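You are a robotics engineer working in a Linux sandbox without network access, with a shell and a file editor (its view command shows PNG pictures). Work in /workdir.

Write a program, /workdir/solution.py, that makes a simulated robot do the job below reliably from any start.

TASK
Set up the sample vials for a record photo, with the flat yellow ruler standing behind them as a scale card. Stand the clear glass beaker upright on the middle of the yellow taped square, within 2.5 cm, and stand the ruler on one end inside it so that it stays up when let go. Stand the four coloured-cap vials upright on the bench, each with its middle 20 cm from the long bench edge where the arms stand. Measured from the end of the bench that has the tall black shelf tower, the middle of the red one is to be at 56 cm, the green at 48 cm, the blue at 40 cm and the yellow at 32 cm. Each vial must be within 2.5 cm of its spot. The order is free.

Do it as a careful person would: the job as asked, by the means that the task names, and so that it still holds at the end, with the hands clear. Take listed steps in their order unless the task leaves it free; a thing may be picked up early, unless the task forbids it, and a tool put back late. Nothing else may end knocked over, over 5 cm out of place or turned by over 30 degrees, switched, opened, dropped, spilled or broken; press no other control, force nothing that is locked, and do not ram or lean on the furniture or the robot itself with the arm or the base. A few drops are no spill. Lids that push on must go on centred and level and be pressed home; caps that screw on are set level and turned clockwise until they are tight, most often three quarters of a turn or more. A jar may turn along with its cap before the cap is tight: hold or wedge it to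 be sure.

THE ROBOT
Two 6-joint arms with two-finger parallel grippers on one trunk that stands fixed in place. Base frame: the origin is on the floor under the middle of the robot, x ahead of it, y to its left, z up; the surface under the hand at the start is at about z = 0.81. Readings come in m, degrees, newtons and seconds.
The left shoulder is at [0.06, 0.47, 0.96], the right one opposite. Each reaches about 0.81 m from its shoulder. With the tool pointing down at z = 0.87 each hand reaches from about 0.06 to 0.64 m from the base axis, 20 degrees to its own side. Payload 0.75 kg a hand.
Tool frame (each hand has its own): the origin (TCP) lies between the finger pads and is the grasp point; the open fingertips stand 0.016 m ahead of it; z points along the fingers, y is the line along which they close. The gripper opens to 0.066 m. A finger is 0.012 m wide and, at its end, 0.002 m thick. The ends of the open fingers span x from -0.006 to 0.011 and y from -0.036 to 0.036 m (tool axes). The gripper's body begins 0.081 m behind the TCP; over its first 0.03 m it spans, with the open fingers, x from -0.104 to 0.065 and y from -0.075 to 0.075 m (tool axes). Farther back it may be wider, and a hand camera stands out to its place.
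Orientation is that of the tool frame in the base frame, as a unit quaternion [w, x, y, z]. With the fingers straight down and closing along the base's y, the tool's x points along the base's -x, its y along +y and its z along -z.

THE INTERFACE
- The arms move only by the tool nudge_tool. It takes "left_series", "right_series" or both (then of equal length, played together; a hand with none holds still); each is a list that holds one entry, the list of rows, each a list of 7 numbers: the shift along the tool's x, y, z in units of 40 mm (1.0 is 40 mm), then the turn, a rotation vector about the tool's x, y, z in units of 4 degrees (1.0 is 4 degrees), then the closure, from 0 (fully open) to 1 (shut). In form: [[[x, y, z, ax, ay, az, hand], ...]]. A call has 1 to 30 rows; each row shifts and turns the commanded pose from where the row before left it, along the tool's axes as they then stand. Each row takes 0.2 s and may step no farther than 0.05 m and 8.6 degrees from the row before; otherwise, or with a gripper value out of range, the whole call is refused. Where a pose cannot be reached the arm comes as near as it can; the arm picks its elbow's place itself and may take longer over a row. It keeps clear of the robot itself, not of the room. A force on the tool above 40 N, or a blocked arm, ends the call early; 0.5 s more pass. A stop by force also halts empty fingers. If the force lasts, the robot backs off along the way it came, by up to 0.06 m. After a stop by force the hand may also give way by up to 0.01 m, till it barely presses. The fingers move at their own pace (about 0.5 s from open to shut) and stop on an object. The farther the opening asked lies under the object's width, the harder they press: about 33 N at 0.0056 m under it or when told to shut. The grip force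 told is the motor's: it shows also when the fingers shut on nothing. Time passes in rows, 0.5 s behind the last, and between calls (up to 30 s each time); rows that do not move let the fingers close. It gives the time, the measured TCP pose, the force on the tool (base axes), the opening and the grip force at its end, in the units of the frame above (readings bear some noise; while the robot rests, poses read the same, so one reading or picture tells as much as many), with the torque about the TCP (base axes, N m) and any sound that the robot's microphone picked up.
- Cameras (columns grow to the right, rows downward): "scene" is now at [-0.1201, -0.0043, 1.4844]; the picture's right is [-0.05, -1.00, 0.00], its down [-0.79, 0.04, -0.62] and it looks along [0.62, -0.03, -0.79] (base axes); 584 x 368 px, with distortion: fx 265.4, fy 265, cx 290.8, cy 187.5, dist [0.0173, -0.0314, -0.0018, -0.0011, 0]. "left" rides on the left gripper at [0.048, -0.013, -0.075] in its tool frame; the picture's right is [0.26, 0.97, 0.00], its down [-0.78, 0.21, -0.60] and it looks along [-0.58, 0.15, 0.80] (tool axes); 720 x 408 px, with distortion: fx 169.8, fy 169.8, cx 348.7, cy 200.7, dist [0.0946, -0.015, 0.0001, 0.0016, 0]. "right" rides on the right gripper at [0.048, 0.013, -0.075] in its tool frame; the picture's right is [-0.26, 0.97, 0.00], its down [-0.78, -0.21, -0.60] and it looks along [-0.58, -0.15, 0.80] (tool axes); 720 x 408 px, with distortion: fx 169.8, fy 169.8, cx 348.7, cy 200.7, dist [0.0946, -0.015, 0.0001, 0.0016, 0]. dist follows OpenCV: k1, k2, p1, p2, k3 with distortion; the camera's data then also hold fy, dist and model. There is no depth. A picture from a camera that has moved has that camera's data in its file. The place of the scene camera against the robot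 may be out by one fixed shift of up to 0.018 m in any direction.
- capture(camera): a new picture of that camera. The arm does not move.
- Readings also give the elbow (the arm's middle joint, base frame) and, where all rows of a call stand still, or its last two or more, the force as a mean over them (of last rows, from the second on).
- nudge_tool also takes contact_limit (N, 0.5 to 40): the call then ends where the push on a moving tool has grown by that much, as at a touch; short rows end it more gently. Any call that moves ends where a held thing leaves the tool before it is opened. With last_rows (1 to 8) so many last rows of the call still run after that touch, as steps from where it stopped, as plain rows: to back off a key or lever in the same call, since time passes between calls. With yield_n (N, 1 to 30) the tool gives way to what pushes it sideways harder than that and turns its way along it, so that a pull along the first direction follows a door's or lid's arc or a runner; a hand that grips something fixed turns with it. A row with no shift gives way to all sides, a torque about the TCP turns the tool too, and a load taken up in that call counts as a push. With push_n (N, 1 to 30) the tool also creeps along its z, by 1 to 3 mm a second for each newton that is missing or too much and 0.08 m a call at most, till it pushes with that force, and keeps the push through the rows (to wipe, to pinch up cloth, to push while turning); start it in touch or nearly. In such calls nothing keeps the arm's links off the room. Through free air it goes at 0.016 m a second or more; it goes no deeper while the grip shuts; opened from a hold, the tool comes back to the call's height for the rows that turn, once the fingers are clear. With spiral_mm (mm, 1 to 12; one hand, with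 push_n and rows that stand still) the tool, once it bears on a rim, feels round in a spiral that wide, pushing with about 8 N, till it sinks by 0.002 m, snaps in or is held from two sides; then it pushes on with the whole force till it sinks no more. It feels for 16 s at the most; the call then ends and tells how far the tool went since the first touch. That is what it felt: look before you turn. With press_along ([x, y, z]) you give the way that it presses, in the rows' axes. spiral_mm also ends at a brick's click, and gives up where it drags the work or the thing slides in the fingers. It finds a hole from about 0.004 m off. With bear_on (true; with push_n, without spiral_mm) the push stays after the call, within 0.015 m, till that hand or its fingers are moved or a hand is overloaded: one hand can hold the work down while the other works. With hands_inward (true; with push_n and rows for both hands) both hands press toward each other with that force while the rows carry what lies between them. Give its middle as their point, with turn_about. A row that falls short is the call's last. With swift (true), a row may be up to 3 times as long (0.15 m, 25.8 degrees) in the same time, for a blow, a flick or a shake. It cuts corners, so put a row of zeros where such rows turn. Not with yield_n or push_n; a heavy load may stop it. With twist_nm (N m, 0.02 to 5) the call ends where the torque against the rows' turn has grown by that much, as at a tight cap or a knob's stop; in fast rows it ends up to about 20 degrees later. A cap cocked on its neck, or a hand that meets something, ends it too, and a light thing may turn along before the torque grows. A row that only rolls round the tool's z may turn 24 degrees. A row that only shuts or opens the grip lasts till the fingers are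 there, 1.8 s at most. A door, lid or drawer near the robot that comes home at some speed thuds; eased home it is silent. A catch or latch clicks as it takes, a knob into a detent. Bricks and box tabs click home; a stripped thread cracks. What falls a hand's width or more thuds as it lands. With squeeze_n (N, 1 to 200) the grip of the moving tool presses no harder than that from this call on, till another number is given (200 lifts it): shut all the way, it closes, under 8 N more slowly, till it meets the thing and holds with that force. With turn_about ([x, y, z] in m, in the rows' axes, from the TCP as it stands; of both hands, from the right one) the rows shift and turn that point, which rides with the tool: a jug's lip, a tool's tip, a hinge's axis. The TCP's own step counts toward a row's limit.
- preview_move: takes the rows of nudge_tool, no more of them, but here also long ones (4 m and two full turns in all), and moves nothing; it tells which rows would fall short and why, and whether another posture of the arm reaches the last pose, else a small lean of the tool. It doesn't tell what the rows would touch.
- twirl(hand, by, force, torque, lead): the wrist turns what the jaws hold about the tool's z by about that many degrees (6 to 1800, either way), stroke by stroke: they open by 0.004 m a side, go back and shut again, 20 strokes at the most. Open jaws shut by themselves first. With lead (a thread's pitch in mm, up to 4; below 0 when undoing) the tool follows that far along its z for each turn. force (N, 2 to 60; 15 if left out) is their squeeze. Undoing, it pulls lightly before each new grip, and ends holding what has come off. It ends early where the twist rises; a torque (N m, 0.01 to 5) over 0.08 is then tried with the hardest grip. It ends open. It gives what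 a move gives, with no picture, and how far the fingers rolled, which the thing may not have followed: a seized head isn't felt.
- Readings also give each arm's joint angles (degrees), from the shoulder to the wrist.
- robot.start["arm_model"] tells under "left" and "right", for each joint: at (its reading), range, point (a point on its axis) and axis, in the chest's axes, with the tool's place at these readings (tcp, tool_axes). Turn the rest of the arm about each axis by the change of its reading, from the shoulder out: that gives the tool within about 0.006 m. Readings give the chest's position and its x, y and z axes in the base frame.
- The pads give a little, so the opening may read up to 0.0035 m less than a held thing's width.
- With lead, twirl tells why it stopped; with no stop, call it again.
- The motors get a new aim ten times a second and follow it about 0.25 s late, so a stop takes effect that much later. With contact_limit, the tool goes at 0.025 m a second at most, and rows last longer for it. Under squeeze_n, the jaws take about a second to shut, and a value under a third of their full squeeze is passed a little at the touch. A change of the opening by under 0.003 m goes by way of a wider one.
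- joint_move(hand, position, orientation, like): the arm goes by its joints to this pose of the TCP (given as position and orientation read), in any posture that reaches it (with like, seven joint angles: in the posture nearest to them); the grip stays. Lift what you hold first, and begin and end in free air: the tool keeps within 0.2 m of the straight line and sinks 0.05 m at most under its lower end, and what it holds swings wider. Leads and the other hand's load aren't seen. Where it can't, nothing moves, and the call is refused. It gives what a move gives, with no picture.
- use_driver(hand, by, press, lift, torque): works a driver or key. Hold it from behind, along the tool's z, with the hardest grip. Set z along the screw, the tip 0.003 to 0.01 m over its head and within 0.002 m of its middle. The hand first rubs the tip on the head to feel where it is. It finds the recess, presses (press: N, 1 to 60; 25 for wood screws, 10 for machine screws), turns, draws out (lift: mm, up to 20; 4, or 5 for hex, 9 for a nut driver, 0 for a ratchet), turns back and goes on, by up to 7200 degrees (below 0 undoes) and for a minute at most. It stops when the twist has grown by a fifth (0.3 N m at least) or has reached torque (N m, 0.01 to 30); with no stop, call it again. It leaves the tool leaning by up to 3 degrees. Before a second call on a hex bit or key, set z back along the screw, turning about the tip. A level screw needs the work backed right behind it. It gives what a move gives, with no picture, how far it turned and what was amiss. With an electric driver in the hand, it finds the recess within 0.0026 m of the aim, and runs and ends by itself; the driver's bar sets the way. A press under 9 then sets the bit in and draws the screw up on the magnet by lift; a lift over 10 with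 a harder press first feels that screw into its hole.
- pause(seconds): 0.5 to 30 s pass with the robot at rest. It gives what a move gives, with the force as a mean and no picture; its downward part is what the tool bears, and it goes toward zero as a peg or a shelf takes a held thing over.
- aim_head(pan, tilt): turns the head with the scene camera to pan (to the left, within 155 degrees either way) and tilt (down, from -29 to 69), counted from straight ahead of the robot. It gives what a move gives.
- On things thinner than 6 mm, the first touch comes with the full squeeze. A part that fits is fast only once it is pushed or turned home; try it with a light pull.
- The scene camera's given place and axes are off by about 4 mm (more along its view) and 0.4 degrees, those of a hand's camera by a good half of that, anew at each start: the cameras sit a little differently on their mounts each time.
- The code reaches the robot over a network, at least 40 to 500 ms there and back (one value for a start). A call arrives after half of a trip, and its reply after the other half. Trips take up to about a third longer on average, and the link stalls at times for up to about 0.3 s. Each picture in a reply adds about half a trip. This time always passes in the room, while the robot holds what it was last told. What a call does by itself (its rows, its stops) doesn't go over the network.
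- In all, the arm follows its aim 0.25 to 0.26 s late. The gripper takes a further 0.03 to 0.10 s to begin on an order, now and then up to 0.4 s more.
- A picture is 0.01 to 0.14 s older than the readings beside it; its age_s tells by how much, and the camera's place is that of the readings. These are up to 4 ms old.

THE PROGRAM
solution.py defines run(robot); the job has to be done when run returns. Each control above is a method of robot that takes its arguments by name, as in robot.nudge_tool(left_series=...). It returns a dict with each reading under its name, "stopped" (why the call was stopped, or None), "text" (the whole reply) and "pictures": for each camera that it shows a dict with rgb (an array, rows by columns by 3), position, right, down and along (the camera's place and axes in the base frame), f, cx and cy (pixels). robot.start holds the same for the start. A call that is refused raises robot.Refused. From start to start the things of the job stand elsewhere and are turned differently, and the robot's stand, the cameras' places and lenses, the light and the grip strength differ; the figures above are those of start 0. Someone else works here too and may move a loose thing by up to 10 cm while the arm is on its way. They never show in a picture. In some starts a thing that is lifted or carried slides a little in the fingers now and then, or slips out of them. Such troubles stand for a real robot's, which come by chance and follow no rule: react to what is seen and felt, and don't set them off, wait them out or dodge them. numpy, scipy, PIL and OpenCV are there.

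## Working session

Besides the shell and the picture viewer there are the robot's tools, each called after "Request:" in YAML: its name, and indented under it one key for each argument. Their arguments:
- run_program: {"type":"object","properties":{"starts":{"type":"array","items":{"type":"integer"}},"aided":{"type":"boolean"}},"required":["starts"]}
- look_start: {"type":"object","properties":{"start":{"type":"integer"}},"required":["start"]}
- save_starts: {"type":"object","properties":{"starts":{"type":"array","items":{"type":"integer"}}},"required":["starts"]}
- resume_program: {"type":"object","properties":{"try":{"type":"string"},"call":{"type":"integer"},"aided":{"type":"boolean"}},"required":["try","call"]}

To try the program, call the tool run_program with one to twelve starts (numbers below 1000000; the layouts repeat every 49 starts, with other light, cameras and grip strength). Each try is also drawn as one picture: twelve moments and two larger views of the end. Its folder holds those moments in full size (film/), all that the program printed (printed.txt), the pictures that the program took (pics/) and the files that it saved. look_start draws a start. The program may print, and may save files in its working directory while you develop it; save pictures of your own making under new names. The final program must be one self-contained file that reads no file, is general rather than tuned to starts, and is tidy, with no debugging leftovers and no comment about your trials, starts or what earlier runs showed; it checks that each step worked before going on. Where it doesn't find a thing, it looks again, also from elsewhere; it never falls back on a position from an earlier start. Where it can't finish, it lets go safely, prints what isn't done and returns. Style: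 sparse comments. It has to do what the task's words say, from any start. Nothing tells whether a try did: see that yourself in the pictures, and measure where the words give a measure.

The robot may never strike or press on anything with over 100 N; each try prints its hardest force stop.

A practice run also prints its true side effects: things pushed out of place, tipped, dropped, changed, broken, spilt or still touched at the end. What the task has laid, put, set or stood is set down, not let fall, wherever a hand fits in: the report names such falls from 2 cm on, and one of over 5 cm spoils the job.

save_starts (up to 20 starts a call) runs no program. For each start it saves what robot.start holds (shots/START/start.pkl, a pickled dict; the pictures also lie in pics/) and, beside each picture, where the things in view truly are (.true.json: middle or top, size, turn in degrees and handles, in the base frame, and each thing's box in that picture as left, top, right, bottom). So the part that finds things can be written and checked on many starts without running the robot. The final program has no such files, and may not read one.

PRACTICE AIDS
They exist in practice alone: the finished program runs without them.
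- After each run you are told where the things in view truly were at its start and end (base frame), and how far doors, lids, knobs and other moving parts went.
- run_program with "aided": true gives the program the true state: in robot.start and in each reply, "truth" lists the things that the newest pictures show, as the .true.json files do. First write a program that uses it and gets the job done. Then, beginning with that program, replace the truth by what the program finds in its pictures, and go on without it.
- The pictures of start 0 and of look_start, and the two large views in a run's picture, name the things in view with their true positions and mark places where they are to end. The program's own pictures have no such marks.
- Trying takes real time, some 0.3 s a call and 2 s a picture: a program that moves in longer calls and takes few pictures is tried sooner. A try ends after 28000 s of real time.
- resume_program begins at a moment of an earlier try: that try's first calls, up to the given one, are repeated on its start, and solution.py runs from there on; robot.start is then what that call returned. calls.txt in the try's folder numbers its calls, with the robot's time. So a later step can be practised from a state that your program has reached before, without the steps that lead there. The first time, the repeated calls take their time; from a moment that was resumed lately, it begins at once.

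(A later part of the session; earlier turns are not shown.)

```bash
cd /workdir; sed -n 1,330p src/b_world.py
```

```text
BEAKER_MARKS = np.vstack([BEAKER_R * heading(np.arange(4) * np.pi / 2) + BEAKER_H * UP, 0.5 * BEAKER_H * UP, 0 * UP])


def rectangle(half_x, half_y, count_x, count_y):
    """Points on a rectangle's sides, with the directions along and out of them."""
    points, outward = [], []
    for side in (-1, 1):
        for s in (np.arange(count_x) + 0.5) / count_x * 2 - 1:
            points.append([0.9 * s * half_x, side * half_y, 0])
            outward.append([0, side, 0])
        for s in (np.arange(count_y) + 0.5) / count_y * 2 - 1:
            points.append([side * half_x, 0.9 * s * half_y, 0])
            outward.append([side, 0, 0])
    return np.array(points), np.array(outward, float)


def finger_points(opening, side, steps=4):
    depths = np.concatenate([np.linspace(a, b, steps, endpoint=False)
                             for a, b in zip(FINGER[:-1, 0], FINGER[1:, 0])] + [FINGER[-1:, 0]])
    x0, x1, y0, y1 = (np.interp(-depths, -FINGER[:, 0], FINGER[:, k]) for k in range(1, 5))
    return np.stack([np.c_[x, side * (opening / 2 + y), depths]
                     for x in (x0, (x0 + x1) / 2, x1) for y in (y0, y1)], 1)


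def bench_view(picture, height, step, x_range=(0.10, 0.90), y_range=(-0.80, 0.80)):
    xs, ys = np.arange(*x_range, step), np.arange(*y_range, step)
    return xs, ys, picture.project(on_bench(np.stack(np.meshgrid(xs, ys, indexing="ij"), -1), height))


def match_yellow(picture, pattern, reach, yaws):
    """Best place and yaw of a flat yellow pattern on the bench, and how well it fits (0 to 1)."""
    step = 0.003
    xs, ys, pixels = bench_view(picture, 0.001, step)
    yellow = np.clip(picture.sample(picture.vivid["yellow"], pixels) / 0.10 - 1, 0, 1)
    span = np.arange(-int(reach / step), int(reach / step) + 1) * step
    dx, dy = np.meshgrid(span, span, indexing="ij")
    best = (-np.inf, None)
    for yaw in yaws:
        inside, around = pattern(np.abs(dx * np.cos(yaw) + dy * np.sin(yaw)),
                                 np.abs(dy * np.cos(yaw) - dx * np.sin(yaw)))
        kernel = (inside / inside.sum() - around / around.sum()).astype(np.float32)
        score = cv2.filter2D(yellow, -1, kernel, borderType=cv2.BORDER_CONSTANT)
        i, j = np.unravel_index(score.argmax(), score.shape)
        best = max(best, (score[i, j], (xs[i], ys[j], yaw)), key=lambda b: b[0])
    return np.array(best[1]), best[0]


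def square_pattern(a, b):
    ring = np.abs(np.maximum(a, b) - TAPE_AT)
    return ring < 0.005, (ring > 0.010) & (ring < 0.020)


def ruler_pattern(a, b):
    out = np.maximum(a - RULER_L / 2, b - RULER_W / 2)
    return out < 0, (out > 0.003) & (out < 0.018)


def paleness(picture, cap, axis):
    """How much a vial's label would stand out from the bench beside it."""
    body = cap - np.outer([0.016, 0.023, 0.030], axis)
    side = 0.014 * unit(np.cross(axis, cap - picture.position))
    middle, *beside = (picture.sample(picture.light, picture.project(body + k * side)).mean() for k in (0, -1, 1))
    return np.clip(middle - np.mean(beside), -0.3, 0.7) + np.clip(middle - max(beside), -0.3, 0.3)


def vial_score(pictures, colour, cap, axis):
    """Evidence for a coloured cap with a dark neck and a pale body leading from it against the axis."""
    total = 0.0
    for picture in pictures:
        pixel = picture.project(cap)
        if not picture.shows(pixel):
            continue
        scale = picture.pixel_size(cap)
        blobs = picture.blobs(colour)
        size = blobs[:, 2] / (2 * CAP_R * scale + 0.8)
        off = np.linalg.norm(blobs[:, :2] - pixel, axis=1) / (1.5 + 0.003 * scale)
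        match = np.exp(-0.5 * off ** 2 - 0.5 * (np.log(size) / 0.35) ** 2).max(initial=0.0)
        neck, label = picture.sample(picture.light, picture.project(cap - np.outer([0.006, 0.023], axis)))
        neckless = (1 - axis[2]) * np.clip(0.4 - (label - neck), 0, 0.4)
        merged = axis[2] * (picture.sample(picture.vivid[colour], pixel) > 0.12)
        total += match * (0.6 + paleness(picture, cap, axis) - neckless) - 0.2 * (1 - match) * (1 - merged)
    return total


def beaker_score(picture, feet, faint=False):
    """Evidence for an upright beaker's rim, base and walls, even all round, at each of the feet.

    With faint, only edges as weak as those of far-off glass count.
    """
    feet = feet[:, None]
    level = (picture.position - feet) * [1, 1, 0]
    toward, aside = unit(level), np.cross(UP, unit(level))
    angles = (np.arange(32)[:, None] + 0.5) * np.pi / 16
    ring = np.cos(angles) * toward + np.sin(angles) * aside
    cosine = BEAKER_R / np.maximum(np.linalg.norm(level, axis=-1, keepdims=True), 1.01 * BEAKER_R)
    walls = [np.linspace(0.010, BEAKER_H - 0.010, 8)[:, None] * UP
             + (BEAKER_R - 0.0005) * (cosine * toward + side * np.sqrt(1 - cosine ** 2) * aside) for side in (-1, 1)]
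    points = feet + np.concatenate([(BEAKER_R + 0.0005) * ring + (BEAKER_H - 0.0015) * UP,
                                    (BEAKER_R - 0.002) * ring + 0.002 * UP, *walls], 1)
    along = np.concatenate([np.cross(UP, ring)] * 2 + [np.broadcast_to(UP, ring[:, :16].shape)], 1)
    edges, shown = picture.edginess(points, along, faint)
    arcs, shown = (values.reshape(-1, 20, 4).mean(2) for values in (edges, shown))
    weights = np.repeat([0.35 / 8, 0.25 / 8, 0.4 / 4], [8, 8, 4]) * (np.ones_like(shown) if faint else 0.15 + 0.85 * shown)
    weights /= weights.sum(1, keepdims=True)
    mean = (arcs * weights).sum(1)
    return mean - 0.4 * np.sqrt(((arcs - mean[:, None]) ** 2 * weights).sum(1))


def best_near(score, centre, reach, step):
    """The highest score on a grid round the centre, refined once, and where it is."""
    for _ in range(2):
        spans = [np.arange(-round(r / step), round(r / step) + 1) * step for r in reach]
        grid = centre + np.array(list(itertools.product(*spans)))
        scores = np.concatenate([score(part) for part in np.array_split(grid, len(grid) // 300 + 1)])
        centre, reach, step = grid[scores.argmax()], np.minimum(reach, step), step / 3
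    return scores.max(), centre


def ruler_score(pictures, middles, ways):
    """The share of yellow along the middle lines of rulers, over all the pictures."""
    points = middles[:, None] + np.linspace(-0.07, 0.145, 12)[:, None] * ways[:, None]
    shares = []
    for picture in pictures:
        pixels = picture.project(points)
        yellow = 0.8 * cv2.dilate(picture.yellowish, np.ones((4, 4))) + 0.2 * picture.yellowish
        shares.append(np.where(picture.shows(pixels), picture.sample(yellow, pixels), 0.5).mean(1))
    return np.mean(shares, axis=0)


def lying_vial(xy, yaw, from_foot):
    """The frame of a fallen vial whose cap points to yaw: x down, z along it."""
    axis = heading(yaw)
    return on_bench(xy, VIAL_R) - from_foot * axis, np.column_stack([-UP, np.cross(UP, axis), axis])


def standing_ruler(beaker, yaw, lean, height=0.0):
    """The ruler's pose when it leans toward yaw with its foot over the beaker's floor."""
    axes = turn(UP * yaw) @ turn([0, lean - np.pi / 2, 0])
    foot = on_bench(beaker, 0.003 + height) - min(0.047 * np.tan(lean), 0.024) * heading(yaw)
    return foot + RULER_L / 2 * axes[:, 0], axes


class World:
    """What is known of the bench, the things on it and the robot's own errors.

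    Blocks: "scene" (turn, shift), per hand its joint offsets and a posture-dependent "sway"
    (turn, shift), "square" and "bench" (x, y, yaw), "ruler" (place, yaw, pitch, roll),
    "beaker" (x, y) and per vial the place of its cap.
    """

    SCENE = np.r_[np.radians([0.4] * 3), [0.008] * 3]
    SWAY = np.r_[np.radians([0.4] * 3), [0.0015] * 3]
    RULER_LET_GO = [0.01] * 3 + [0.1] * 3

    def __init__(self, start):
        self.belief = Belief()
        self.belief.reset("scene", np.zeros(6), self.SCENE)
        self.arms, self.mounts, self.posture = {}, {}, {}
        self.placed, self.lying, self.ruler_hand = set(), {}, None
        self.false_beakers, self.overview = [], None
        for hand in HANDS:
            arm = self.arms[hand] = Arm(start["arm_model"][hand], np.array(start["chest position"]))
            picture = Picture(hand, start["pictures"][hand])
            self.mounts[hand] = (arm.tool.T @ (picture.position - start[hand + "_position"]),
                                 arm.tool.T @ picture.axes)
            self.posture[hand] = arm.zero
            shift = arm.jacobian(arm.zero)[:3] / 0.010
            self.belief.reset(hand, np.zeros(6), np.linalg.inv(
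                shift.T @ shift + np.eye(6) / np.radians(4.0) ** 2))
            self.belief.reset(hand + " sway", np.zeros(6), self.SWAY)

    def hand_pose(self, hand, q, state=None):
        state = state or self.belief
        p, R = self.arms[hand].pose(q + state[hand])
        sway = state[hand + " sway"]
        return p + sway[3:], turn(sway[:3]) @ R

    def joints_for(self, hand, p, R, near):
        offsets, sway = self.belief[hand], self.belief[hand + " sway"]
        return self.arms[hand].solve(p - sway[3:], turn(-sway[:3]) @ R, near + offsets) - offsets

    def camera_pose(self, picture, state=None):
        state = state or self.belief
        if picture.camera == "scene":
            error = state["scene"]
            return picture.read_position + error[3:], picture.read_axes @ turn(error[:3])
        p, R = self.hand_pose(picture.camera, picture.joints, state)
        place, axes = self.mounts[picture.camera]
        return p + R @ place, R @ axes

    def note_posture(self, hand, q, keep=1.0):
        moved = np.linalg.norm(q - self.posture[hand])
        self.belief.fade(hand + " sway", keep * np.exp(-moved / 0.8), self.SWAY)
        self.posture[hand] = q

    def ruler_pose(self, state=None):
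        state = state or self.belief
        pose = state["ruler"][:3], ruler_axes(state["ruler"])
        if self.ruler_hand:
            return compose(self.hand_pose(self.ruler_hand, self.posture[self.ruler_hand], state), pose)
        return pose

    def frame(self, name):
        """A thing's pose: the ruler's middle with x along it, else the foot with z along the axis."""
        if name == "ruler":
            return self.ruler_pose()
        if self.lying.get(name) is None:
            return on_bench(self.belief[name]), np.eye(3)
        return lying_vial(self.belief[name], self.lying[name], CAP_AT - 0.003)

    def admit(self, camera, data, opening=OPEN):
        picture = Picture(camera, data)
        if camera != "scene":
            place, axes = self.mounts[camera]
            R = picture.read_axes @ axes.T
            picture.joints = self.arms[camera].solve(picture.read_position - R @ place, R, self.posture[camera])
            picture.opening = opening
            self.note_posture(camera, picture.joints, 0.98)
        self.repose(picture)
        if camera != "scene":
            p, R = self.hand_pose(camera, picture.joints)
            for side in (-1, 1):
                sections = finger_points(opening, side) @ R.T + p
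                picture.hide(sections[:5].reshape(-1, 3))
                picture.hide(sections[4:].reshape(-1, 3))
        return picture

    def repose(self, picture):
        picture.position, picture.axes = self.camera_pose(picture)

    def outline(self, name, state, eye):
        """Points on the edges of a flat thing, with the directions along and out of them."""
        values = state[name]
        if name == "square":
            points, outward = rectangle(TAPE_AT, TAPE_AT, 6, 6)
            R, origin = turn(UP * values[2]), on_bench(values)
        elif name == "ruler":
            points, outward = rectangle(RULER_L / 2, RULER_W / 2, 14, 4)
            origin, R = self.ruler_pose(state)
            sight = R.T @ (eye - origin) - points
            points[:, 2] = -RULER_T / 2 * np.sign(sight[:, 2]) * np.clip(
                20 * (unit(sight) * outward).sum(1), -1, 1)
        else:
            points = np.array([[x, 0, 0] for x in np.arange(1, 13) * 0.03]
                              + [[0, y, 0] for y in np.arange(1, 25) * 0.04])
            outward = np.repeat([[0, -1.0, 0], [-1.0, 0, 0]], [12, 24], axis=0)
            R, origin = turn(UP * values[2]), on_bench(values)
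        return points @ R.T + origin, np.cross(UP, outward) @ R.T, outward @ R.T

    def linearise(self, picture, names, mean):
        """Pixels of the named things' points, and their slopes against the blocks involved."""
        camera = picture.camera
        mounts = {camera, self.ruler_hand or camera}
        blocks = sorted(mounts) + [hand + " sway" for hand in HANDS if hand in mounts] + names
        state = {name: mean[self.belief.index[name]] for name in blocks}
        pose = self.camera_pose(picture, state)

        def points_of(name):
            if name in HUES:
                return state[name][None]
            if name == "beaker":
                return on_bench(state[name]) + BEAKER_MARKS
            return self.outline(name, state, pose[0])[0]

        points = {name: points_of(name) for name in names}
        stack = lambda parts: np.vstack(list(parts.values()))
        pixels = picture.project(stack(points), pose)
        slopes = []
        for block in blocks:
            for k in range(len(state[block])):
                state[block][k] += 1e-6
                changed = {name: points_of(name) for name in names
                           if name == block or (name == "ruler" and self.ruler_hand)}
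                eye = pose if block in names else self.camera_pose(picture, state)
                moved = picture.project(stack({**points, **changed}), eye)
                slopes.append((moved - pixels) / 1e-6)
                state[block][k] -= 1e-6
        owner = np.repeat(names, [len(points[name]) for name in names])
        index = np.concatenate([self.belief.index[block] for block in blocks])
        picture.position, picture.axes = pose
        return pixels, np.clip(np.stack(slopes, -1), -1e5, 1e5), owner, index, state

    def in_view(self, picture, name, state, pixels):
        shown = picture.shows(pixels)
        if name == "bench":
            points, along, outward = self.outline(name, state, picture.position)
            shown &= ((picture.position - points) * outward).sum(1) < 0.025
            shown &= np.linalg.norm(picture.project(points + 0.01 * along) - pixels, axis=1) > 1.0
        return shown

    def rough_fit(self, picture, names):
        """A first guess of the belief's mean that lays the things on patches of their colour."""
        belief = self.belief
        pixels, J, owner, index, _ = self.linearise(picture, names, belief.mean)
        usable = ((pixels > -60) & (pixels < picture.size + 60)).all(1) & (owner != "bench")
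        if not usable.any():
            return belief.mean
        pixels, J, owner = pixels[usable], J[usable], owner[usable]
        worth = np.where(np.isin(owner, list(HUES)), 1.0, 0.1)

        # The search runs over standard deviations, along the directions that move the picture most.
        values, vectors = np.linalg.eigh(belief.cov[np.ix_(index, index)])
        values, vectors = values[values > 1e-12], vectors[:, values > 1e-12]
        slopes = J @ (vectors * np.sqrt(values))
        weighted = (slopes * np.sqrt(worth * (0.05 + picture.shows(pixels)))[:, None, None]).reshape(-1, len(values))
        _, strength, ways = np.linalg.svd(weighted, full_matrices=False)
        slopes = slopes @ ways.T
        gaps = {name: picture.gaps(name) for name in set(owner)}
        random, best = np.random.default_rng(0), np.zeros((1, len(ways)))
        for width, count in ((9, 4000), (5, 2000), (3, 1500), (2, 1000), (1.5, 600)):
            if width == 9:
                spread = np.minimum(strength / strength[:3].min(), 1) * random.choice([0.7, 1.5, 3.0], (count, 1))
            else:
                spread = np.minimum(width / strength, 0.15 * strength) * random.uniform(0.2, 1, (count, 1))
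            draws = best[random.integers(len(best), size=count)]
            draws = np.vstack([best, draws + np.minimum(spread, 3 if width == 9 else 1) * random.standard_normal(draws.shape)])
            moved = pixels + np.einsum("pak,dk->dpa", slopes, draws, optimize=True)
            near = np.zeros(moved.shape[:2])
            for name in set(owner):
                gap = picture.sample(gaps[name], moved[:, owner == name], 1e3)
                near[:, owner == name] = 1 / (1 + (gap / width) ** 2)
            score = np.where(picture.shows(moved), near, 0.25) @ worth - 0.015 * (draws ** 2).sum(1)
            best = draws[np.argsort(-score)[:int(2 * width ** 1.5)]]
        return belief.mean + belief.cov[:, index] @ (vectors / np.sqrt(values)) @ ways.T @ best[0]

    def find_edges(self, picture, name, pixels, state, gate):
        """Normals of a thing's outline, how far out the picture has it, and where it does."""
        points, along, outward = self.outline(name, state, picture.position)
```

```bash
cd /workdir; sed -n 330,620p src/b_world.py
```

```text
        points, along, outward = self.outline(name, state, picture.position)
        normal = picture.normals(points, along, outward)
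        if name == "bench":
            gate = gate * gate // 2
        steps = np.arange(-gate - 2, gate + 3.0)
        line = pixels[:, None] + steps[:, None] * normal[:, None]
        image = picture.grey if name == "bench" else picture.warmth
        aside = lambda k: picture.sample(image, line + (k * normal)[:, None])
        if name == "square":
            half = ((picture.project(points + TAPE_W / 2 * outward) - pixels) * normal).sum(1, keepdims=True)
            half = np.clip(half, 0.5, 12)
            response = (aside(-0.6 * half) + aside(0.6 * half) - aside(-half - 1.5) - aside(half + 1.5)) / 2
        elif name == "ruler":
            response = aside(-0.75) - aside(0.75)
        else:  # only the first rise from the dark top counts, not those of legs and rails beyond it
            response = aside(0.75) - np.maximum.accumulate(aside(-0.75), axis=1)
        peak = (response / (1 + 0.5 * (steps / gate) ** 2))[:, 2:-2].argmax(1) + 2
        rows = np.arange(len(peak))[:, None]
        window = peak[:, None] + np.arange(-2, 3)
        top = response[rows[:, 0], peak]
        weight = np.maximum(response[rows, window] - 0.5 * top[:, None], 0) + 1e-9
        offset = (weight * steps[window]).sum(1) / weight.sum(1)
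        found = picture.shows(pixels + offset[:, None] * normal)
        if name == "bench":
            return normal, offset, found & (top > 25)
        inside = pixels + (offset[:, None] - 1.5 * (name == "ruler")) * normal
        return normal, offset, found & (top > 12) & (picture.sample(picture.yellowish, inside) > 0.5)

    def find_cap(self, picture, colour, pixel, scale, gate):
        """The cap's middle near a pixel. From the side it looks smaller, and a gleam may split it."""
        fallen = self.lying.get(colour) is not None
        blobs = picture.blobs(colour)
        size = blobs[:, 2] / (2 * CAP_R * scale + 0.8)
        blobs = blobs[(size > (0.3 if fallen else 0.58)) & (size < 1.73)]
        gaps = np.linalg.norm(blobs[:, :2] - pixel, axis=1)
        if gaps.min(initial=np.inf) > gate + (0.005 if fallen else 0.003) * scale:
            return None
        parts = np.linalg.norm(blobs[:, :2] - blobs[gaps.argmin(), :2], axis=1) <= fallen * 1.5 * CAP_R * scale
        return np.average(blobs[parts, :2], 0, blobs[parts, 2])

    def track(self, picture, names=None):
        """Fits the belief to a picture. Gives, for each thing in view, the share that was seen."""
        belief = self.belief
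        names = [name for name in ("square", "ruler", "bench", *HUES)
                 if name in self.placed and (names is None or name in names)]
        if not names:
            return {}
        mean = self.rough_fit(picture, names)
        for gate in (6, 4, 3, 3):
            pixels, J, owner, index, state = self.linearise(picture, names, mean)
            rows, misses, seen = [np.zeros((0, len(index)))], [np.zeros(0)], {}
            for name in names:
                mine = owner == name
                shown = self.in_view(picture, name, state, pixels[mine])
                if not shown.any():
                    continue
                if name in HUES:
                    scale = picture.pixel_size(state[name])
                    cap = self.find_cap(picture, name, pixels[mine][0], scale, gate)
                    seen[name] = float(cap is not None)
                    if cap is None:
                        continue
                    slope, miss = J[mine][0], cap - pixels[mine][0]
                    sigma, outlier = 0.4 + 0.0005 * scale, np.linalg.norm(miss)
                else:
                    normal, offset, found = self.find_edges(picture, name, pixels[mine], state, gate)
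                    found &= shown
                    seen[name] = (found & (np.abs(offset) < 1.5)).sum() / max(shown.sum(), 6)
                    if gate == 3 and seen[name] < 0.2:
                        continue
                    slope, miss = np.einsum("pa,pak->pk", normal, J[mine])[found], offset[found]
                    sigma, outlier = 0.8, miss
                weight = np.ones(len(miss)) / sigma / np.sqrt(1 + (outlier / (0.5 * gate * sigma)) ** 2)
                rows.append(slope * weight[:, None])
                misses.append(miss * weight)
            rows = np.vstack(rows)
            innovation = np.concatenate(misses) + rows @ (mean - belief.mean)[index]
            mean = belief.mean + belief.gain(index, rows) @ innovation
        belief.absorb(index, rows, innovation)
        self.repose(picture)
        return seen

    def track_beaker(self, picture, reach):
        """Fits the belief to the beaker's outline in a close picture, if it is there."""
        believed = on_bench(self.belief["beaker"])
        score, foot = best_near(lambda feet: beaker_score(picture, feet) - 400 * (feet[:, 2] - BENCH_Z) ** 2,
                                believed, [reach] * 3, reach / 9)
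        if score < 0.23:
            self.false_beakers.append(believed)
            return False
        marks = foot + BEAKER_MARKS
        found = picture.project(marks)
        pixels, J, _, index, _ = self.linearise(picture, ["beaker"], self.belief.mean)
        usable = picture.shows(found, -40) & (pixels[:, 0] > -5e3)
        sigma = (1.0 + 0.002 * picture.pixel_size(marks))[usable, None]
        self.belief.absorb(index, (J[usable] / sigma[..., None]).reshape(-1, len(index)),
                           ((found - pixels)[usable] / sigma).ravel())
        self.repose(picture)
        return True

    def track_fallen(self, picture, colour):
        """Lays a fallen vial's axis along the middle of its label."""
        yaws = self.lying[colour] + np.radians(np.arange(-44, 45, 2))
        label = self.belief[colour] - np.arange(12, 31, 3)[:, None, None] * 0.001 * heading(yaws)
        pixels = picture.project(label)
        if picture.shows(pixels).mean() > 0.9:
            light = picture.sample(picture.grey, pixels).mean(0)
            self.lying[colour] = np.average(yaws, weights=np.maximum(light - (light.max() + light.min()) / 2, 1e-6))

    def beaker_stayed(self, scene):
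        """Whether the beaker's outline shows about as well as it did in the last overview."""
        now, before = (best_near(lambda feet: beaker_score(picture, feet), on_bench(self.belief["beaker"]),
                                 [0.004, 0.004, 0], 0.002)[0] for picture in (scene, self.overview))
        if now < 0.35 * before:
            self.placed.discard("beaker")
        return "beaker" in self.placed

    def put(self, name, mean, spread):
        self.belief.reset(name, mean, spread)
        self.placed.add(name)

    def stand(self, name, xy):
        self.lying[name] = None
        if name == "beaker":
            self.put(name, xy[:2], [0.004, 0.004])
        else:
            self.put(name, on_bench(xy, CAP_AT), [0.005, 0.005, 0.001])

    def loosen(self, name, spread=(0.002, 0.002)):
        """Widens a block's uncertainty, as for a thing that may have been nudged."""
        index = self.belief.index[name][:len(spread)]
        self.belief.cov[index, index] += np.square(spread)

    def loosen_grip(self):
        """Allows for the held ruler having slid along its length or swung between the pads."""
        along = np.r_[ruler_axes(self.belief["ruler"])[:, 0], 0, 0, 0]
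        index = self.belief.index["ruler"]
        self.belief.cov[np.ix_(index, index)] += np.outer(along, along) * 0.012 ** 2
        self.loosen("ruler", [0.002, 0.0, 0.002, 0.02, 0.05, 0.03])

    def put_ruler(self, pose, spread, hand=None):
        """Notes the ruler's pose: in the base frame, or in the frame of the hand that holds it."""
        self.ruler_hand = hand
        self.put("ruler", np.r_[pose[0], Rotation.from_matrix(pose[1]).as_euler("ZYX")], spread)

    def find_square(self, picture):
        place, fit = match_yellow(picture, square_pattern, 0.10, np.radians(np.arange(-42, 45, 6)))
        if fit > 0.3:
            self.put("square", place, [0.02, 0.02, 0.06])

    def find_lying_ruler(self, picture):
        place, fit = match_yellow(picture, ruler_pattern, 0.18, np.radians(np.arange(0, 180, 3)))
        if fit > 0.5:
            self.put_ruler((on_bench(place, RULER_T / 2), turn(UP * place[2])),
                           [0.008, 0.008, 0.0002, 0.03, 0.001, 0.001])
        else:
            self.placed.discard("ruler")

    def find_ruler(self, pictures):
        """Finds the ruler lying on the bench or, if that fits better, standing near the square."""
        self.find_lying_ruler(pictures[0])
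        to_beat = 0.72
        if "ruler" in self.placed:
            middle, axes = self.ruler_pose()
            flat = ruler_score(pictures, middle[None], axes.T[:1])[0]
            to_beat = max(to_beat, flat)
            if flat < 0.6:
                self.placed.discard("ruler")
        if "square" in self.placed:
            spots = np.array(list(itertools.product(np.arange(-10, 11) * 0.012, repeat=2)))
            for yaw in np.radians(np.arange(0, 360, 6)):
                middles, axes = standing_ruler(self.belief["square"][:2] + spots, yaw, RULER_LEAN)
                scores = ruler_score(pictures, middles, axes.T[:1])
                if scores.max() > to_beat:
                    to_beat = scores.max()
                    self.put_ruler((middles[scores.argmax()], axes), [0.008, 0.008, 0.002, 0.1, 0.02, 0.1])
        for picture in pictures:
            self.track(picture, ["ruler"])

    def ruler_stands(self):
        """Whether it is up so steeply that only the beaker round its foot can be holding it."""
        if "ruler" not in self.placed:
            return False
        middle, axes = self.ruler_pose()
        return axes[2, 0] > 0.75 and middle[2] - RULER_L / 2 * axes[2, 0] < BENCH_Z + 0.025

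    def find_border(self, picture, out, spans):
        """Strength and distance from the square of the first straight rise to the wide, pale floor."""
        distances = np.arange(0.09, 0.9, 0.002)
        points = on_bench(self.belief["square"]) + distances[:, None, None] * out + np.outer(spans, np.cross(UP, out))
        pixels = [picture.project(points + k * out) for k in (-0.004, 0.004, 0.05)]
        inner, outer, beyond = (picture.sample(picture.light, where) for where in pixels)
        beyond = np.where(picture.shows(pixels[2]), beyond, outer)
        rise = np.clip(np.minimum(outer, beyond) - inner, 0, 1) * picture.shows(pixels[0]) * picture.shows(pixels[1])
        if "ruler" in self.placed:
            middle, axes = self.ruler_pose()
            rise *= (np.abs((points - middle) @ axes)[..., :2] > [RULER_L / 2 + 0.015, RULER_W / 2 + 0.015]).any(-1)
        score = np.convolve(np.sort(rise, axis=1)[:, 3:-3].mean(1), np.ones(3) / 3, "same")
        first = np.argmax(score > 0.25)
        peak = first + score[first:first + 6].argmax()
        return score[peak], distances[peak]

    def find_bench(self, scene, overhead):
        """Finds the corner of the near edge and the tower's end, which is on the robot's right."""
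        square, along = self.belief["square"], np.linspace(-0.15, 0.15, 16)
        end_fit, to_end, yaw = max((*self.find_border(scene, heading(yaw - np.pi / 2), along - 0.1), yaw)
                                   for yaw in square[2] + np.radians(np.arange(-4, 4.1, 0.5)))
        edges = [self.find_border(picture, -heading(yaw), along + middle)
                 for picture in overhead for middle in (-0.3, -0.15, 0.0, 0.15, 0.3)]
        edges = [distance for fit, distance in edges if fit > 0.25]
        agreeing = max(([d for d in edges if abs(d - one) < 0.015] for one in edges), key=len, default=[])
        if end_fit > 0.25 and len(agreeing) > max(1, len(edges) / 2):
            corner = on_bench(square) + to_end * heading(yaw - np.pi / 2) - np.mean(agreeing) * heading(yaw)
            self.put("bench", [*corner[:2], yaw], [0.012, 0.008, 0.015])

    def is_bare(self, spot):
        """Whether the last overview shows nothing but dark bench round the spot."""
        picture = self.overview
        disc = on_bench(spot) + np.vstack([r * heading(np.arange(24) * np.pi / 12) for r in (0.015, 0.03, 0.045)])
        bench = np.median(picture.sample(picture.light, bench_view(picture, 0.0, 0.02, (0.3, 0.6), (-0.3, 0.3))[2]))
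        return np.mean(picture.sample(picture.light, picture.project(disc)) > bench + 0.8) < 0.03

    def within_reach(self, point):
        """Whether a point lies on the clear part of the bench round the square, and near an arm."""
        aside = point[1] - self.belief["square"][1] if "square" in self.placed else 0.0
        return 0.15 < point[0] < 0.85 and abs(aside) < 0.50 and min(
            np.linalg.norm((point - arm.shoulder)[:2]) for arm in self.arms.values()) < 0.80

    def best_vial(self, pictures, colour):
        """The likeliest vial of a colour: its score, its cap's place and, if it lies, its yaw."""
        options = [(-np.inf, None, None)]
        for picture in pictures:
            for blob in picture.blobs(colour):
                cap = picture.at_height(blob[:2], CAP_AT)
                if not (self.within_reach(cap) and picture.shows(blob[:2])):
                    continue
                unmoved = colour in self.placed and np.linalg.norm(cap - self.belief[colour]) < 0.010
                options.append((vial_score(pictures, colour, cap, UP) + 0.3 * unmoved, cap, None))
                cap = picture.at_height(blob[:2], VIAL_R)
                if 0.5 < blob[2] / (2 * CAP_R * picture.pixel_size(cap) + 0.8) < 1.8:
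                    options += [(vial_score(pictures, colour, cap, heading(yaw)) - 0.2, cap, yaw)
                                for yaw in np.radians(np.arange(0, 360, 15))]
        return max(options, key=lambda option: option[0])

    def find_vial(self, pictures, colour):
        score, cap, yaw = self.best_vial(pictures, colour)
        if score < 0.55:
            self.placed.discard(colour)
            return
        if colour not in self.placed or np.linalg.norm(cap - self.belief[colour]) > 0.007:
            self.put(colour, cap, [0.008, 0.008, 0.001])
        self.lying[colour] = yaw
        if yaw is not None:
            self.track_fallen(pictures[0], colour)

    def find_beaker(self, pictures):
        """Goes by the ruler if that leans on its rim; else picks the likeliest outline.

        The last known place is favoured, and places that were found empty are not.
        """
        if self.ruler_stands():
            middle, axes = self.ruler_pose()
            at_rim = middle + axes[:, 0] * (BENCH_Z + BEAKER_H - middle[2]) / axes[2, 0]
            self.stand("beaker", at_rim - 0.026 * unit(axes[:, 0] * [1, 1, 0]))
            return
        weights = np.array([3.0 if picture.camera == "scene" else 1.0 for picture in pictures])
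        score = lambda feet, faint=True: weights @ [beaker_score(p, feet, faint) for p in pictures] / weights.sum()
        grid = on_bench(np.stack(np.meshgrid(np.arange(0.24, 0.85, 0.005), np.arange(-0.65, 0.65, 0.005)), -1))
        coarse = np.array([score(row) for row in grid], np.float32)
        peaks = coarse == cv2.dilate(coarse, np.ones((9, 9), np.uint8))
        spots = [spot for spot in grid[peaks][np.argsort(-coarse[peaks])] if self.within_reach(spot)][:8]
        last = [on_bench(self.belief["beaker"])] if "beaker" in self.placed else []
        near = lambda foot, others: sum(np.linalg.norm(foot - other) < 0.025 for other in others)
        found = [best_near(score, spot, [0.006, 0.006, 0], 0.002) for spot in spots + last]
        merit, foot = max(((fit + 0.05 * near(foot, last) - 0.06 * near(foot, self.false_beakers), foot)
                           for fit, foot in found), key=lambda f: f[0])
        if merit > 0.06:
            self.stand("beaker", best_near(lambda feet: score(feet, False), foot, [0.006, 0.006, 0], 0.002)[1])
        else:
            self.placed.discard("beaker")
```

```bash
cd /workdir; cat src/c_plan.py src/d_hand.py
```

```text
def box_points(low, high, step):
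    spans = [np.linspace(a, b, int(np.ceil((b - a) / step)) + 1) for a, b in zip(low, high)]
    points = np.array(list(itertools.product(*spans)))
    return points[(np.isclose(points, low) | np.isclose(points, high)).any(1)]


def cylinder_points(radius, height, step=0.005):
    ring = radius * heading(np.linspace(0, 2 * np.pi, int(6.3 * radius / step) + 1, endpoint=False))
    return np.vstack([ring + level * UP for level in np.linspace(0, height, int(height / step) + 1)])


BODY = box_points([-0.104, -0.075, -0.150], [0.065, 0.075, -0.081], 0.010)
SHAPES = {"beaker": cylinder_points(BEAKER_R + 0.002, BEAKER_H),
          "ruler": box_points([-RULER_L / 2, -RULER_W / 2, 0], [RULER_L / 2, RULER_W / 2, 0], 0.006),
          **{colour: cylinder_points(VIAL_R, VIAL_H) for colour in HUES}}
JAWS = {"beaker": 0.028, "ruler": 0.056, **{colour: 0.040 for colour in HUES}}
HELD_WIDTHS = {"beaker": (0.0015, 0.013), "ruler": (0.029, 0.037), **{colour: (0.009, 0.018) for colour in HUES}}
LEAST_GAP, LONGEST_REACH, LEAST_BEND = 0.007, 0.563, np.radians(14)
LIFT, HOVER = 0.025, 0.055
PINCH_DRAW = 0.007  # how far a pinch of its wall draws the beaker toward the fingertips

Plan = collections.namedtuple("Plan", "cost hand name grip pick place slant", defaults=[None])
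Lookout = collections.namedtuple("Lookout", "pan x y yaw tilt")
LOOKOUTS = [Lookout(-3, 0.30, 0.41, 45, 42), Lookout(-15, 0.33, 0.27, 10, 25),
            Lookout(12, 0.42, 0.46, 70, 30), Lookout(-28, 0.32, 0.45, 15, 15)]


def gripper_points(opening):
    return np.vstack([finger_points(opening, side, 6).reshape(-1, 3) for side in (-1, 1)] + [BODY])


def lookout_pose(hand, lookout=LOOKOUTS[0]):
    side = 1 if hand == "left" else -1
    return (np.array([lookout.x, lookout.y * side, BENCH_Z + 0.26]),
            tool_axes(np.radians(-lookout.yaw * side), np.radians(lookout.tilt)))


def view_pose(name, grasp):
    """Where the hand's camera has the whole thing in sight above the fingers."""
    ahead = grasp[1][:, 2] * [1, 1, 0]
    return shifted(grasp, 0.085 * UP - (0.12 if name == "beaker" else 0.05) * ahead)


def is_upright(frame):
    return frame[1][2, 2] > 0.5


def vial_grips():
    for tilt in np.radians([0, 10, 20, 28, 35, 40, 45]):
        axes = tool_axes(0.0, tilt)
        yield ((tilt - 0.35) / 0.5) ** 2, (0.032 * UP - 0.006 * axes[:, 2], axes)


def fallen_vial_grips(raising):
    """Grips with the fingers' corner at the bench: slanted to raise the vial, else from above."""
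    slants = ((52, 0), (56, 0), (44, 1), (40, 1)) if raising else ((90, 0), (110, 0), (90, 1), (70, 1))
    for (tilt, flipped), roll in itertools.product(slants, (0,) if raising else (0, -0.2, 0.2)):
        axes = tool_axes(0.0, np.radians(tilt)) @ turn(UP * np.pi * flipped)
        corner = max((axes @ [x, 0, TIP] for x in FINGER[0, 1:3]), key=lambda point: point[0])
        place = np.array([VIAL_R - 0.001 - 0.012 * abs(roll), 0, 0.021]) - corner
        yield 15 * abs(roll), compose((np.zeros(3), turn(UP * roll)), (place, axes))


def beaker_grips():
    """Pinches of the wall at the rim, shallower as the tool leans so the fingers clear the rim."""
    for (tilt, depth), side in itertools.product(
            ((15, 0.023), (25, 0.021), (35, 0.018), (43, 0.016), (50, 0.014), (56, 0.012), (62, 0.010)), (1, -1)):
        axes = tool_axes(0.0, np.radians(tilt))
        corner = np.array([0.42 * depth * np.tan(np.radians(tilt + 11)), side * (BEAKER_R - 0.002), BEAKER_H - depth])
        cost = ((tilt - 15) / 22) ** 2 + 0.2 * (side < 0) + 8 * (depth < 0.012)
        yield cost, (corner - axes @ [FINGER[0, 2], 0, TIP], axes)


def ruler_grips(raising):
    """Grips across the ruler with the fingertips on the bench; its +x end is the one to be raised.

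    Only a steep grip of its middle holds it firmly. The others serve to draw it nearer.
    """
    tilts, places = ([0, 4, 8, 12], [0]) if raising else ([0, 8, 20, 32], [0, -0.05, -0.10, -0.13])
    for tilt, along in itertools.product(np.radians(tilts), places):
        axes = tool_axes(0.0, tilt)
        tip = np.array([along, 0, FINGER[0, 2] * np.sin(tilt) - RULER_T / 2])
        yield (tilt / (0.14 if raising else 0.3)) ** 2 - 30 * along, (tip - TIP * axes[:, 2], axes)


def insertion(beaker, yaw, lean):
    """The ruler's poses: short of the beaker, over it, inside it, on its floor, leaning.

    It travels upright, so that its weight does not draw it out of the fingertips.
    """
    over = standing_ruler(beaker, yaw, 0.0, BEAKER_H + 0.025)
    inside = standing_ruler(beaker, yaw, min(lean, np.radians(14)), 0.02)
    return [shifted(over, -0.07 * heading(yaw)), over, inside,
            shifted(inside, -0.02 * UP), standing_ruler(beaker, yaw, lean)]


class Planner:
    """Chooses hands, grips and paths that stay within easy reach and clear of the things."""

    def __init__(self, world):
        self.world = world

    def obstacles(self, without=()):
        names = [name for name in SHAPES if name in self.world.placed and name not in without]
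        return cKDTree(np.vstack([carried(self.world.frame(name), SHAPES[name]) for name in names] + [-UP]))

    def load(self, name):
        """The things that move when this one is carried."""
        return {name, "ruler"} if name == "beaker" and self.world.ruler_stands() else {name}

    @staticmethod
    def crowding(tree, poses, shape):
        gap = min(tree.query(carried(pose, shape), distance_upper_bound=0.03)[0].min() for pose in poses)
        return np.inf if gap < LEAST_GAP else (max(0.025 - gap, 0) / 0.008) ** 2

    def strain(self, hand, poses):
        arm = self.world.arms[hand]
        reach = max(np.linalg.norm(arm.wrist(*pose)) for pose in poses)
        if reach > LONGEST_REACH:
            return np.inf
        bend = min(arm.bend(*pose) for pose in poses)
        if bend < LEAST_BEND:
            return np.inf
        return (max(reach - 0.50, 0) / 0.03) ** 2 + (max(0.5 - bend, 0) / 0.25) ** 2

    def joints_along(self, hand, q, waypoints):
        """The joints at the end of a path, or None if the arm cannot follow it smoothly."""
        arm = self.world.arms[hand]
        for pose in trace(waypoints, 0.03):
            q = self.world.joints_for(hand, *pose, q)
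            if (q[4] < LEAST_BEND - 0.05 or np.linalg.norm(arm.wrist(*pose)) > LONGEST_REACH + 0.008
                    or (q < arm.range[:, 0] + 0.08).any() or (q > arm.range[:, 1] - 0.08).any()):
                return None
        return q

    def route(self, hand, q, start, goal, shape, tree):
        """The lowest and straightest clear path: its waypoints and the joints at its end."""
        across = unit(np.cross(UP, goal[0] - start[0]))
        floor = min(start[0][2], goal[0][2])
        best = (np.inf, None, None)
        lowest = lambda poses: min(carried(pose, shape)[:, 2].min() for pose in poses)
        swing = turn(UP * wrap(facing(goal) - facing(start)))
        midway = (blend(start, goal, 0.5)[1], swing @ start[1], swing.T @ goal[1])
        for lift, aside, order in itertools.product((0, 0.035, 0.085, 0.14), (0, -0.05, 0.05, -0.1, 0.1), range(3)):
            cost = 50 * lift + 8 * abs(aside) + 0.3 * order
            if cost >= best[0] or (order and np.allclose(midway[1], goal[1], atol=0.15)):
                continue
            a, b = (shifted(pose, max(floor + lift - pose[0][2], 0) * UP) for pose in (start, goal))
            waypoints = [start, a, ((a[0] + b[0]) / 2 + aside * across, midway[order]), b, goal]
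            if lowest(trace(waypoints[1:4], 0.02)) < BENCH_Z + 0.015:
                continue
            cost += self.crowding(tree, trace(waypoints, 0.012), shape)
            end = self.joints_along(hand, q, waypoints) if cost < best[0] else None
            if end is not None:
                best = (cost, waypoints, end)
        return best[1:]

    def stances(self, hand, grip, frames, shape, tree):
        """The frames at which the hand can have the thing in this grip, with their costs, best first."""
        arm, found = self.world.arms[hand], []
        for frame in frames:
            grasp = compose(frame, grip)
            cost = self.strain(hand, [grasp, shifted(grasp, HOVER * UP)])
            if cost < np.inf and carried(grasp, BODY)[:, 2].min() > BENCH_Z + 0.010:
                cost += (wrap(facing(grasp) - arm.azimuth(grasp[0])) / 1.3) ** 2
                found.append((cost + self.crowding(tree, [grasp, shifted(grasp, HOVER * UP)], shape), frame))
        return sorted((f for f in found if f[0] < np.inf), key=lambda f: f[0])

    def variants(self, hand, name, frame):
        """The frames that describe the same resting place."""
        if name == "ruler":
            return [frame, (frame[0], frame[1] @ turn(UP * np.pi))]
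        if not is_upright(frame):
            return [frame]
        azimuth = self.world.arms[hand].azimuth(frame[0])
        return [(frame[0], turn(UP * (azimuth + yaw))) for yaw in np.radians(np.arange(-168, 181, 12))]

    def carries(self, name, start, goal):
        """Ways to take a thing from one resting place to another, cheapest first."""
        around, tree, plans = self.obstacles({name}), self.obstacles(self.load(name)), []
        if tree.query(carried(goal, SHAPES[name]))[0].min() < LEAST_GAP:
            return []
        if name in HUES:
            grips = vial_grips() if is_upright(start) else fallen_vial_grips(is_upright(goal))
        else:
            grips = beaker_grips() if name == "beaker" else ruler_grips(False)
        shape = gripper_points(JAWS[name])
        for hand, (cost, grip) in itertools.product(HANDS, grips):
            picks = self.stances(hand, grip, self.variants(hand, name, start), shape, around)
            places = self.stances(hand, grip, self.variants(hand, name, goal), shape, tree) if picks else []
            for (a, pick), (b, place) in itertools.product(picks[:4], places[:4]):
                ends = compose(pick, grip), compose(place, grip)
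                between = 0.2 * self.strain(hand, [blend(*ends, share) for share in (0.25, 0.5, 0.75)])
                if between < np.inf or not is_upright(start):
                    plans.append(Plan(cost + a + b + min(between, 3), hand, name, grip, pick, place))
        return sorted(plans, key=lambda plan: plan.cost)

    def raising(self, hand, frame):
        """The ruler's poses as it is tipped upright with its foot low, so that it has not far to fall.

        It first swings past the arm's own plane, in which the wrist would become singular.
        """
        onward = np.array([max(self.world.belief["bench"][0] + 0.125 - frame[0][0], 0), 0, 0])
        azimuth = self.world.arms[hand].azimuth(frame[0] + onward)
        swing = wrap(azimuth - 0.45 * np.sign(azimuth) - facing(frame))
        return [(on_bench(frame[0] + share * onward, 0.018 + RULER_L / 2 * np.sin(pitch)),
                 turn(UP * (facing(frame) + share * swing)) @ turn([0, -pitch, 0]))
                for share, pitch in zip((0, 1, 1, 1), np.radians([0, 25, 55, 90]))]

    def insertions(self, start):
        """Ways to stand the ruler in the beaker; a slant is the yaw and lean at which it is let go."""
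        tree, plans, shape = self.obstacles({"ruler"}), [], gripper_points(JAWS["ruler"])
        beaker, back = self.world.belief["beaker"], self.world.belief["bench"][2]
        for hand, (cost, grip) in itertools.product(HANDS, ruler_grips(True)):
            picks, slants = [], []
            for effort, pick in self.stances(hand, grip, self.variants(hand, "ruler", start), shape, tree):
                poses = [compose(frame, grip) for frame in self.raising(hand, pick)]
                effort += self.strain(hand, poses[1:]) + self.crowding(tree, trace(poses, 0.015), shape)
                effort += self.crowding(tree, trace(self.raising(hand, pick), 0.015)[2:], SHAPES["ruler"])
                picks += [(effort, pick)] * int(effort < np.inf)
            for yaw, lean in itertools.product(np.radians(np.arange(-64, 65, 8)), np.radians([26, 21, 16, 11])):
                poses = [compose(frame, grip) for frame in insertion(beaker, back + yaw, lean)]
                strain = self.strain(hand, poses) if picks else np.inf
                if strain < np.inf:
                    slants.append((strain + self.crowding(tree, poses[-2:], shape) + (yaw / 0.6) ** 2
                                   + ((0.46 - lean) / 0.13) ** 2, (back + yaw, lean)))
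            slants = sorted(slant for slant in slants if slant[0] < np.inf)
            plans += [Plan(cost + a + b, hand, "ruler", grip, pick, None, slant)
                      for (a, pick), (b, slant) in itertools.product(picks, slants[:3])]
        return sorted(plans, key=lambda plan: plan.cost)

    @staticmethod
    def loaded_shape(plan):
        """The gripper with the thing in it; a raised ruler may swing between the pads."""
        return np.vstack([gripper_points(0.02)]
                         + [(SHAPES[plan.name] @ turn([0, swing, 0]) - plan.grip[0]) @ plan.grip[1]
                            for swing in ((-0.4, 0, 0.4) if plan.slant else (0,))])

    def lift_off(self, name, frame):
        """The shift that takes a thing off the bench and clear of the others next to it."""
        points, shift = carried(frame, SHAPES[name]), LIFT * UP
        for other in self.world.placed & {"beaker", *HUES} - {name}:
            apart = (points - self.world.frame(other)[0]) * [1, 1, 0]
            nearest = min(apart, key=np.linalg.norm)
            gap = np.linalg.norm(nearest) - (VIAL_R if other in HUES else BEAKER_R)
            shift = shift + max(0.018 - gap, 0) * unit(nearest)
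        return shift

    def workable(self, plan):
        """Whether the arm can follow the plan from its parking place to the release."""
        hand, name, world = plan.hand, plan.name, self.world
        grasp = compose(plan.pick, plan.grip)
        view = view_pose(name, grasp)
        _, q = self.route(hand, world.posture[hand], lookout_pose(hand), view,
                          gripper_points(JAWS[name]), self.obstacles())
        if plan.slant:
            lifting = [compose(frame, plan.grip) for frame in self.raising(hand, plan.pick)]
            ending = [compose(frame, plan.grip) for frame in insertion(world.belief["beaker"], *plan.slant)]
        else:
            lifting = [shifted(grasp, self.lift_off(name, plan.pick))]
            ending = [shifted(compose(plan.place, plan.grip), height * UP) for height in (LIFT, 0, HOVER)]
        if q is not None:
            q = self.joints_along(hand, q, [view, grasp, *lifting])
        if q is not None:
            _, q = self.route(hand, q, lifting[-1], ending[0], self.loaded_shape(plan), self.obstacles(self.load(name)))
        return q is not None and self.joints_along(hand, q, ending) is not None

    def first_workable(self, plans):
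        return next(filter(self.workable, plans), None)

    def stopovers(self, name, start):
        """Resting places from which a thing may be easier to finish with."""
        world, tree = self.world, self.obstacles({name})
        edge, _, yaw = world.belief["bench"]
        if name == "ruler":
            return [(on_bench([edge + 0.08, y], RULER_T / 2), turn(UP * (yaw + np.pi / 2)))
                    for y in np.arange(-3, 4) * 0.06]
        spots = [on_bench([edge + depth, y]) for depth in (0.08, 0.14, 0.20, 0.25) for y in np.arange(-4, 5) * 0.07]
        spots = [spot for spot in spots if np.linalg.norm(spot - start[0]) > 0.03 and world.is_bare(spot)
                 and tree.query(spot + SHAPES[name])[0].min() > 0.03]
        if is_upright(start):
            return [(spot, np.eye(3)) for spot in spots]
        middle, frames = on_bench(carried(start, 0.021 * UP)), []
        for spot in [middle] + sorted(spots, key=lambda spot: np.linalg.norm(spot - middle))[:16]:
            inward = world.arms["left" if spot[1] > 0 else "right"].azimuth(spot) + np.pi
            frames += [(spot, np.eye(3))] + [lying_vial(spot, inward + turned, 0.021) for turned in (-0.7, 0, 0.7)]
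        return frames

    def plan(self, name, goal):
        """The best plan to stand a thing on the goal, or the first of two that do it by a stopover."""
        def finishes(frame):
            return self.insertions(frame) if name == "ruler" else self.carries(name, frame, (on_bench(goal), np.eye(3)))

        start = self.world.frame(name)
        direct = self.first_workable(finishes(start)[:30])
        if direct and direct.cost < 9:
            return direct
        relays = []
        for stop in self.stopovers(name, start):
            first = self.carries(name, start, stop)
            second = first and finishes(stop)
            if second:
                relays.append((first[0].cost + second[0].cost + 4, first, second))
        for cost, first, second in sorted(relays, key=lambda relay: relay[0])[:12]:
            if direct and direct.cost < cost:
                break
            plan = self.first_workable(second[:6]) and self.first_workable(first[:6])
            if plan:
                return plan
        return direct

    def clearance(self, name, goal):
        """A plan that takes aside a vial which alone keeps the thing from being moved."""
        world = self.world
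        for colour in sorted(world.placed & set(HUES) - {name}):
            world.placed.remove(colour)
            blocked = self.plan(name, goal)
            world.placed.add(colour)
            if not blocked:
                continue
            start, busy = world.frame(colour), np.array([blocked.pick[0][:2], goal])
            stops = [stop for stop in self.stopovers(colour, start)
                     if np.linalg.norm(busy - stop[0][:2], axis=1).min() > 0.13]
            plans = [plan for stop in stops for plan in self.carries(colour, start, stop)[:2]]
            return self.first_workable(sorted(plans, key=lambda plan: plan.cost)[:12])
        return None


class Hand:
    """Moves one arm along true poses, making up for the sag and friction of its joints."""

    LAG = np.radians([[-0.15, 0.0, -0.3, -0.3, -0.2, -0.3], [0.15, 0.0, 0.9, 0.3, 0.7, 0.3]])
    SHOULDER_LAG_PER_M = np.radians(6.0)

    def __init__(self, robot, world, name):
        self.robot, self.world, self.name, self.arm = robot, world, name, world.arms[name]
        self.closure, self.learnt, self.trail = 0.0, np.zeros((2, 6)), []
        self.read(robot.start)
        self.command = self.reading

    def read(self, reply):
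        w, *xyz = reply[self.name + "_orientation"]
        self.reading = np.array(reply[self.name + "_position"]), Rotation.from_quat([*xyz, w]).as_matrix()
        self.joints = reply[self.name + "_joint angles"]
        self.q = self.arm.solve(*self.reading, np.radians(self.joints)[Arm.JOINTS])
        self.opening = reply[self.name + "_gripper_width"]
        self.world.note_posture(self.name, self.q)

    @property
    def pose(self):
        return self.world.hand_pose(self.name, self.q)

    def aim(self, q, way):
        """The pose to command so that joints moving in the given ways (0: at rest) come to q."""
        rising, falling = self.LAG + self.learnt
        falling[1] += self.SHOULDER_LAG_PER_M * np.linalg.norm(self.arm.wrist(*self.arm.pose(q))[:2])
        return self.arm.pose(q - (rising + falling) / 2 + way * (falling - rising) / 2)

    def send(self, aims, closures=None):
        rows = []
        for aim, closure in zip(aims, closures or itertools.repeat(self.closure)):
            for pose in trace([self.command, aim], 0.036):
                shift, axes = relative(self.command, pose)
                rows.append([*(shift / 0.04).tolist(), *(np.degrees(turn_of(axes)) / 4).tolist(), float(closure)])
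                self.command, self.closure = pose, closure
        for first in range(0, len(rows), 30):
            reply = self.robot.nudge_tool(**{self.name + "_series": [rows[first:first + 30]]})
            self.read(reply)
            if reply["stopped"]:
                self.command = self.reading
                raise Trouble(f"the {self.name} arm was stopped: {reply['stopped']}")

    def follow(self, waypoints, step=0.022, learn=0.3):
        """Goes through the waypoints, then rests with the joints' friction unloaded."""
        q, anchor, way, aims = self.q, self.q, np.zeros(6), []
        for pose in trace([self.pose] + waypoints, step):
            self.trail.append(pose)
            q = self.world.joints_for(self.name, *pose, q)
            moved = np.abs(q - anchor) > 0.0012
            way, anchor = np.where(moved, np.sign(q - anchor), way), np.where(moved, q, anchor)
            aims += [self.aim(q, way)] if aims else [self.aim(self.q, way), self.aim(q, way)]
        self.send(aims + aims[-1:] * 3 + [self.aim(q, 0)])
        if np.abs(self.q - q).max() > 0.6 or np.linalg.norm(self.pose[0] - waypoints[-1][0]) > 0.05:
            raise Trouble(f"the {self.name} arm did not follow its path")
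        miss = np.clip(self.q - q, -0.02, 0.02)
        self.learnt = np.clip(self.learnt + learn * np.array([way > 0, way < 0]) * miss, -0.03, 0.03)

    def retrace(self):
        """Goes back along the trail, to the last pose that lies clear above its beginning."""
        misses = [np.linalg.norm(p - self.pose[0]) + 0.25 * np.linalg.norm(turn_of(R @ self.pose[1].T))
                  for p, R in self.trail]
        way_back = self.trail[:np.argmin(misses)][::-1]
        self.follow([pose for pose in way_back if np.linalg.norm(pose[0] - self.trail[0][0]) > 0.012])

    def holds(self, name):
        return self.closure > 0.99 and HELD_WIDTHS[name][0] <= self.opening <= HELD_WIDTHS[name][1]

    def settle(self, pose, tolerance=0.002):
        """Corrects the pose a few times; if that is in vain, nothing is learnt from it."""
        learnt = self.learnt
        for _ in range(4):
            shift, axes = relative(self.pose, pose)
            if np.linalg.norm(shift) < tolerance and np.linalg.norm(turn_of(axes)) < 0.025:
                return
            self.follow([pose], 0.008, 0.7)
        self.learnt = learnt

    def touch_down(self, pose, margin=0.015, lag=0.0035):
        """Lowers the tool past the pose until something holds it back by lag, or by the margin at most."""
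        for depth in np.arange(0.006, margin + 0.006, 0.004):
            target = shifted(pose, -depth * UP)
            self.follow([target], 0.005, 0.0)
            if self.pose[0][2] > target[0][2] + lag:
                return

    def set_jaws(self, opening, rows=1):
        """Opens or shuts the fingers while the arm rests where it is."""
        closures = np.linspace(self.closure, 1 - opening / OPEN, rows + 1)[1:].tolist()
        self.send([self.aim(self.q, 0)] * (rows + 2), closures + closures[-1:] * 2)

    def jump(self, pose):
        """Goes by the joints, which also brings the commanded pose back in step."""
        q = self.world.joints_for(self.name, *pose, self.arm.zero)
        self.command = self.aim(q, 0)
        *xyz, w = Rotation.from_matrix(self.command[1]).as_quat().tolist()
        like = np.insert(np.degrees(q), 2, 0.0).tolist()
        self.read(self.robot.joint_move(hand=self.name, position=self.command[0].tolist(),
                                        orientation=[w, *xyz], like=like))
```

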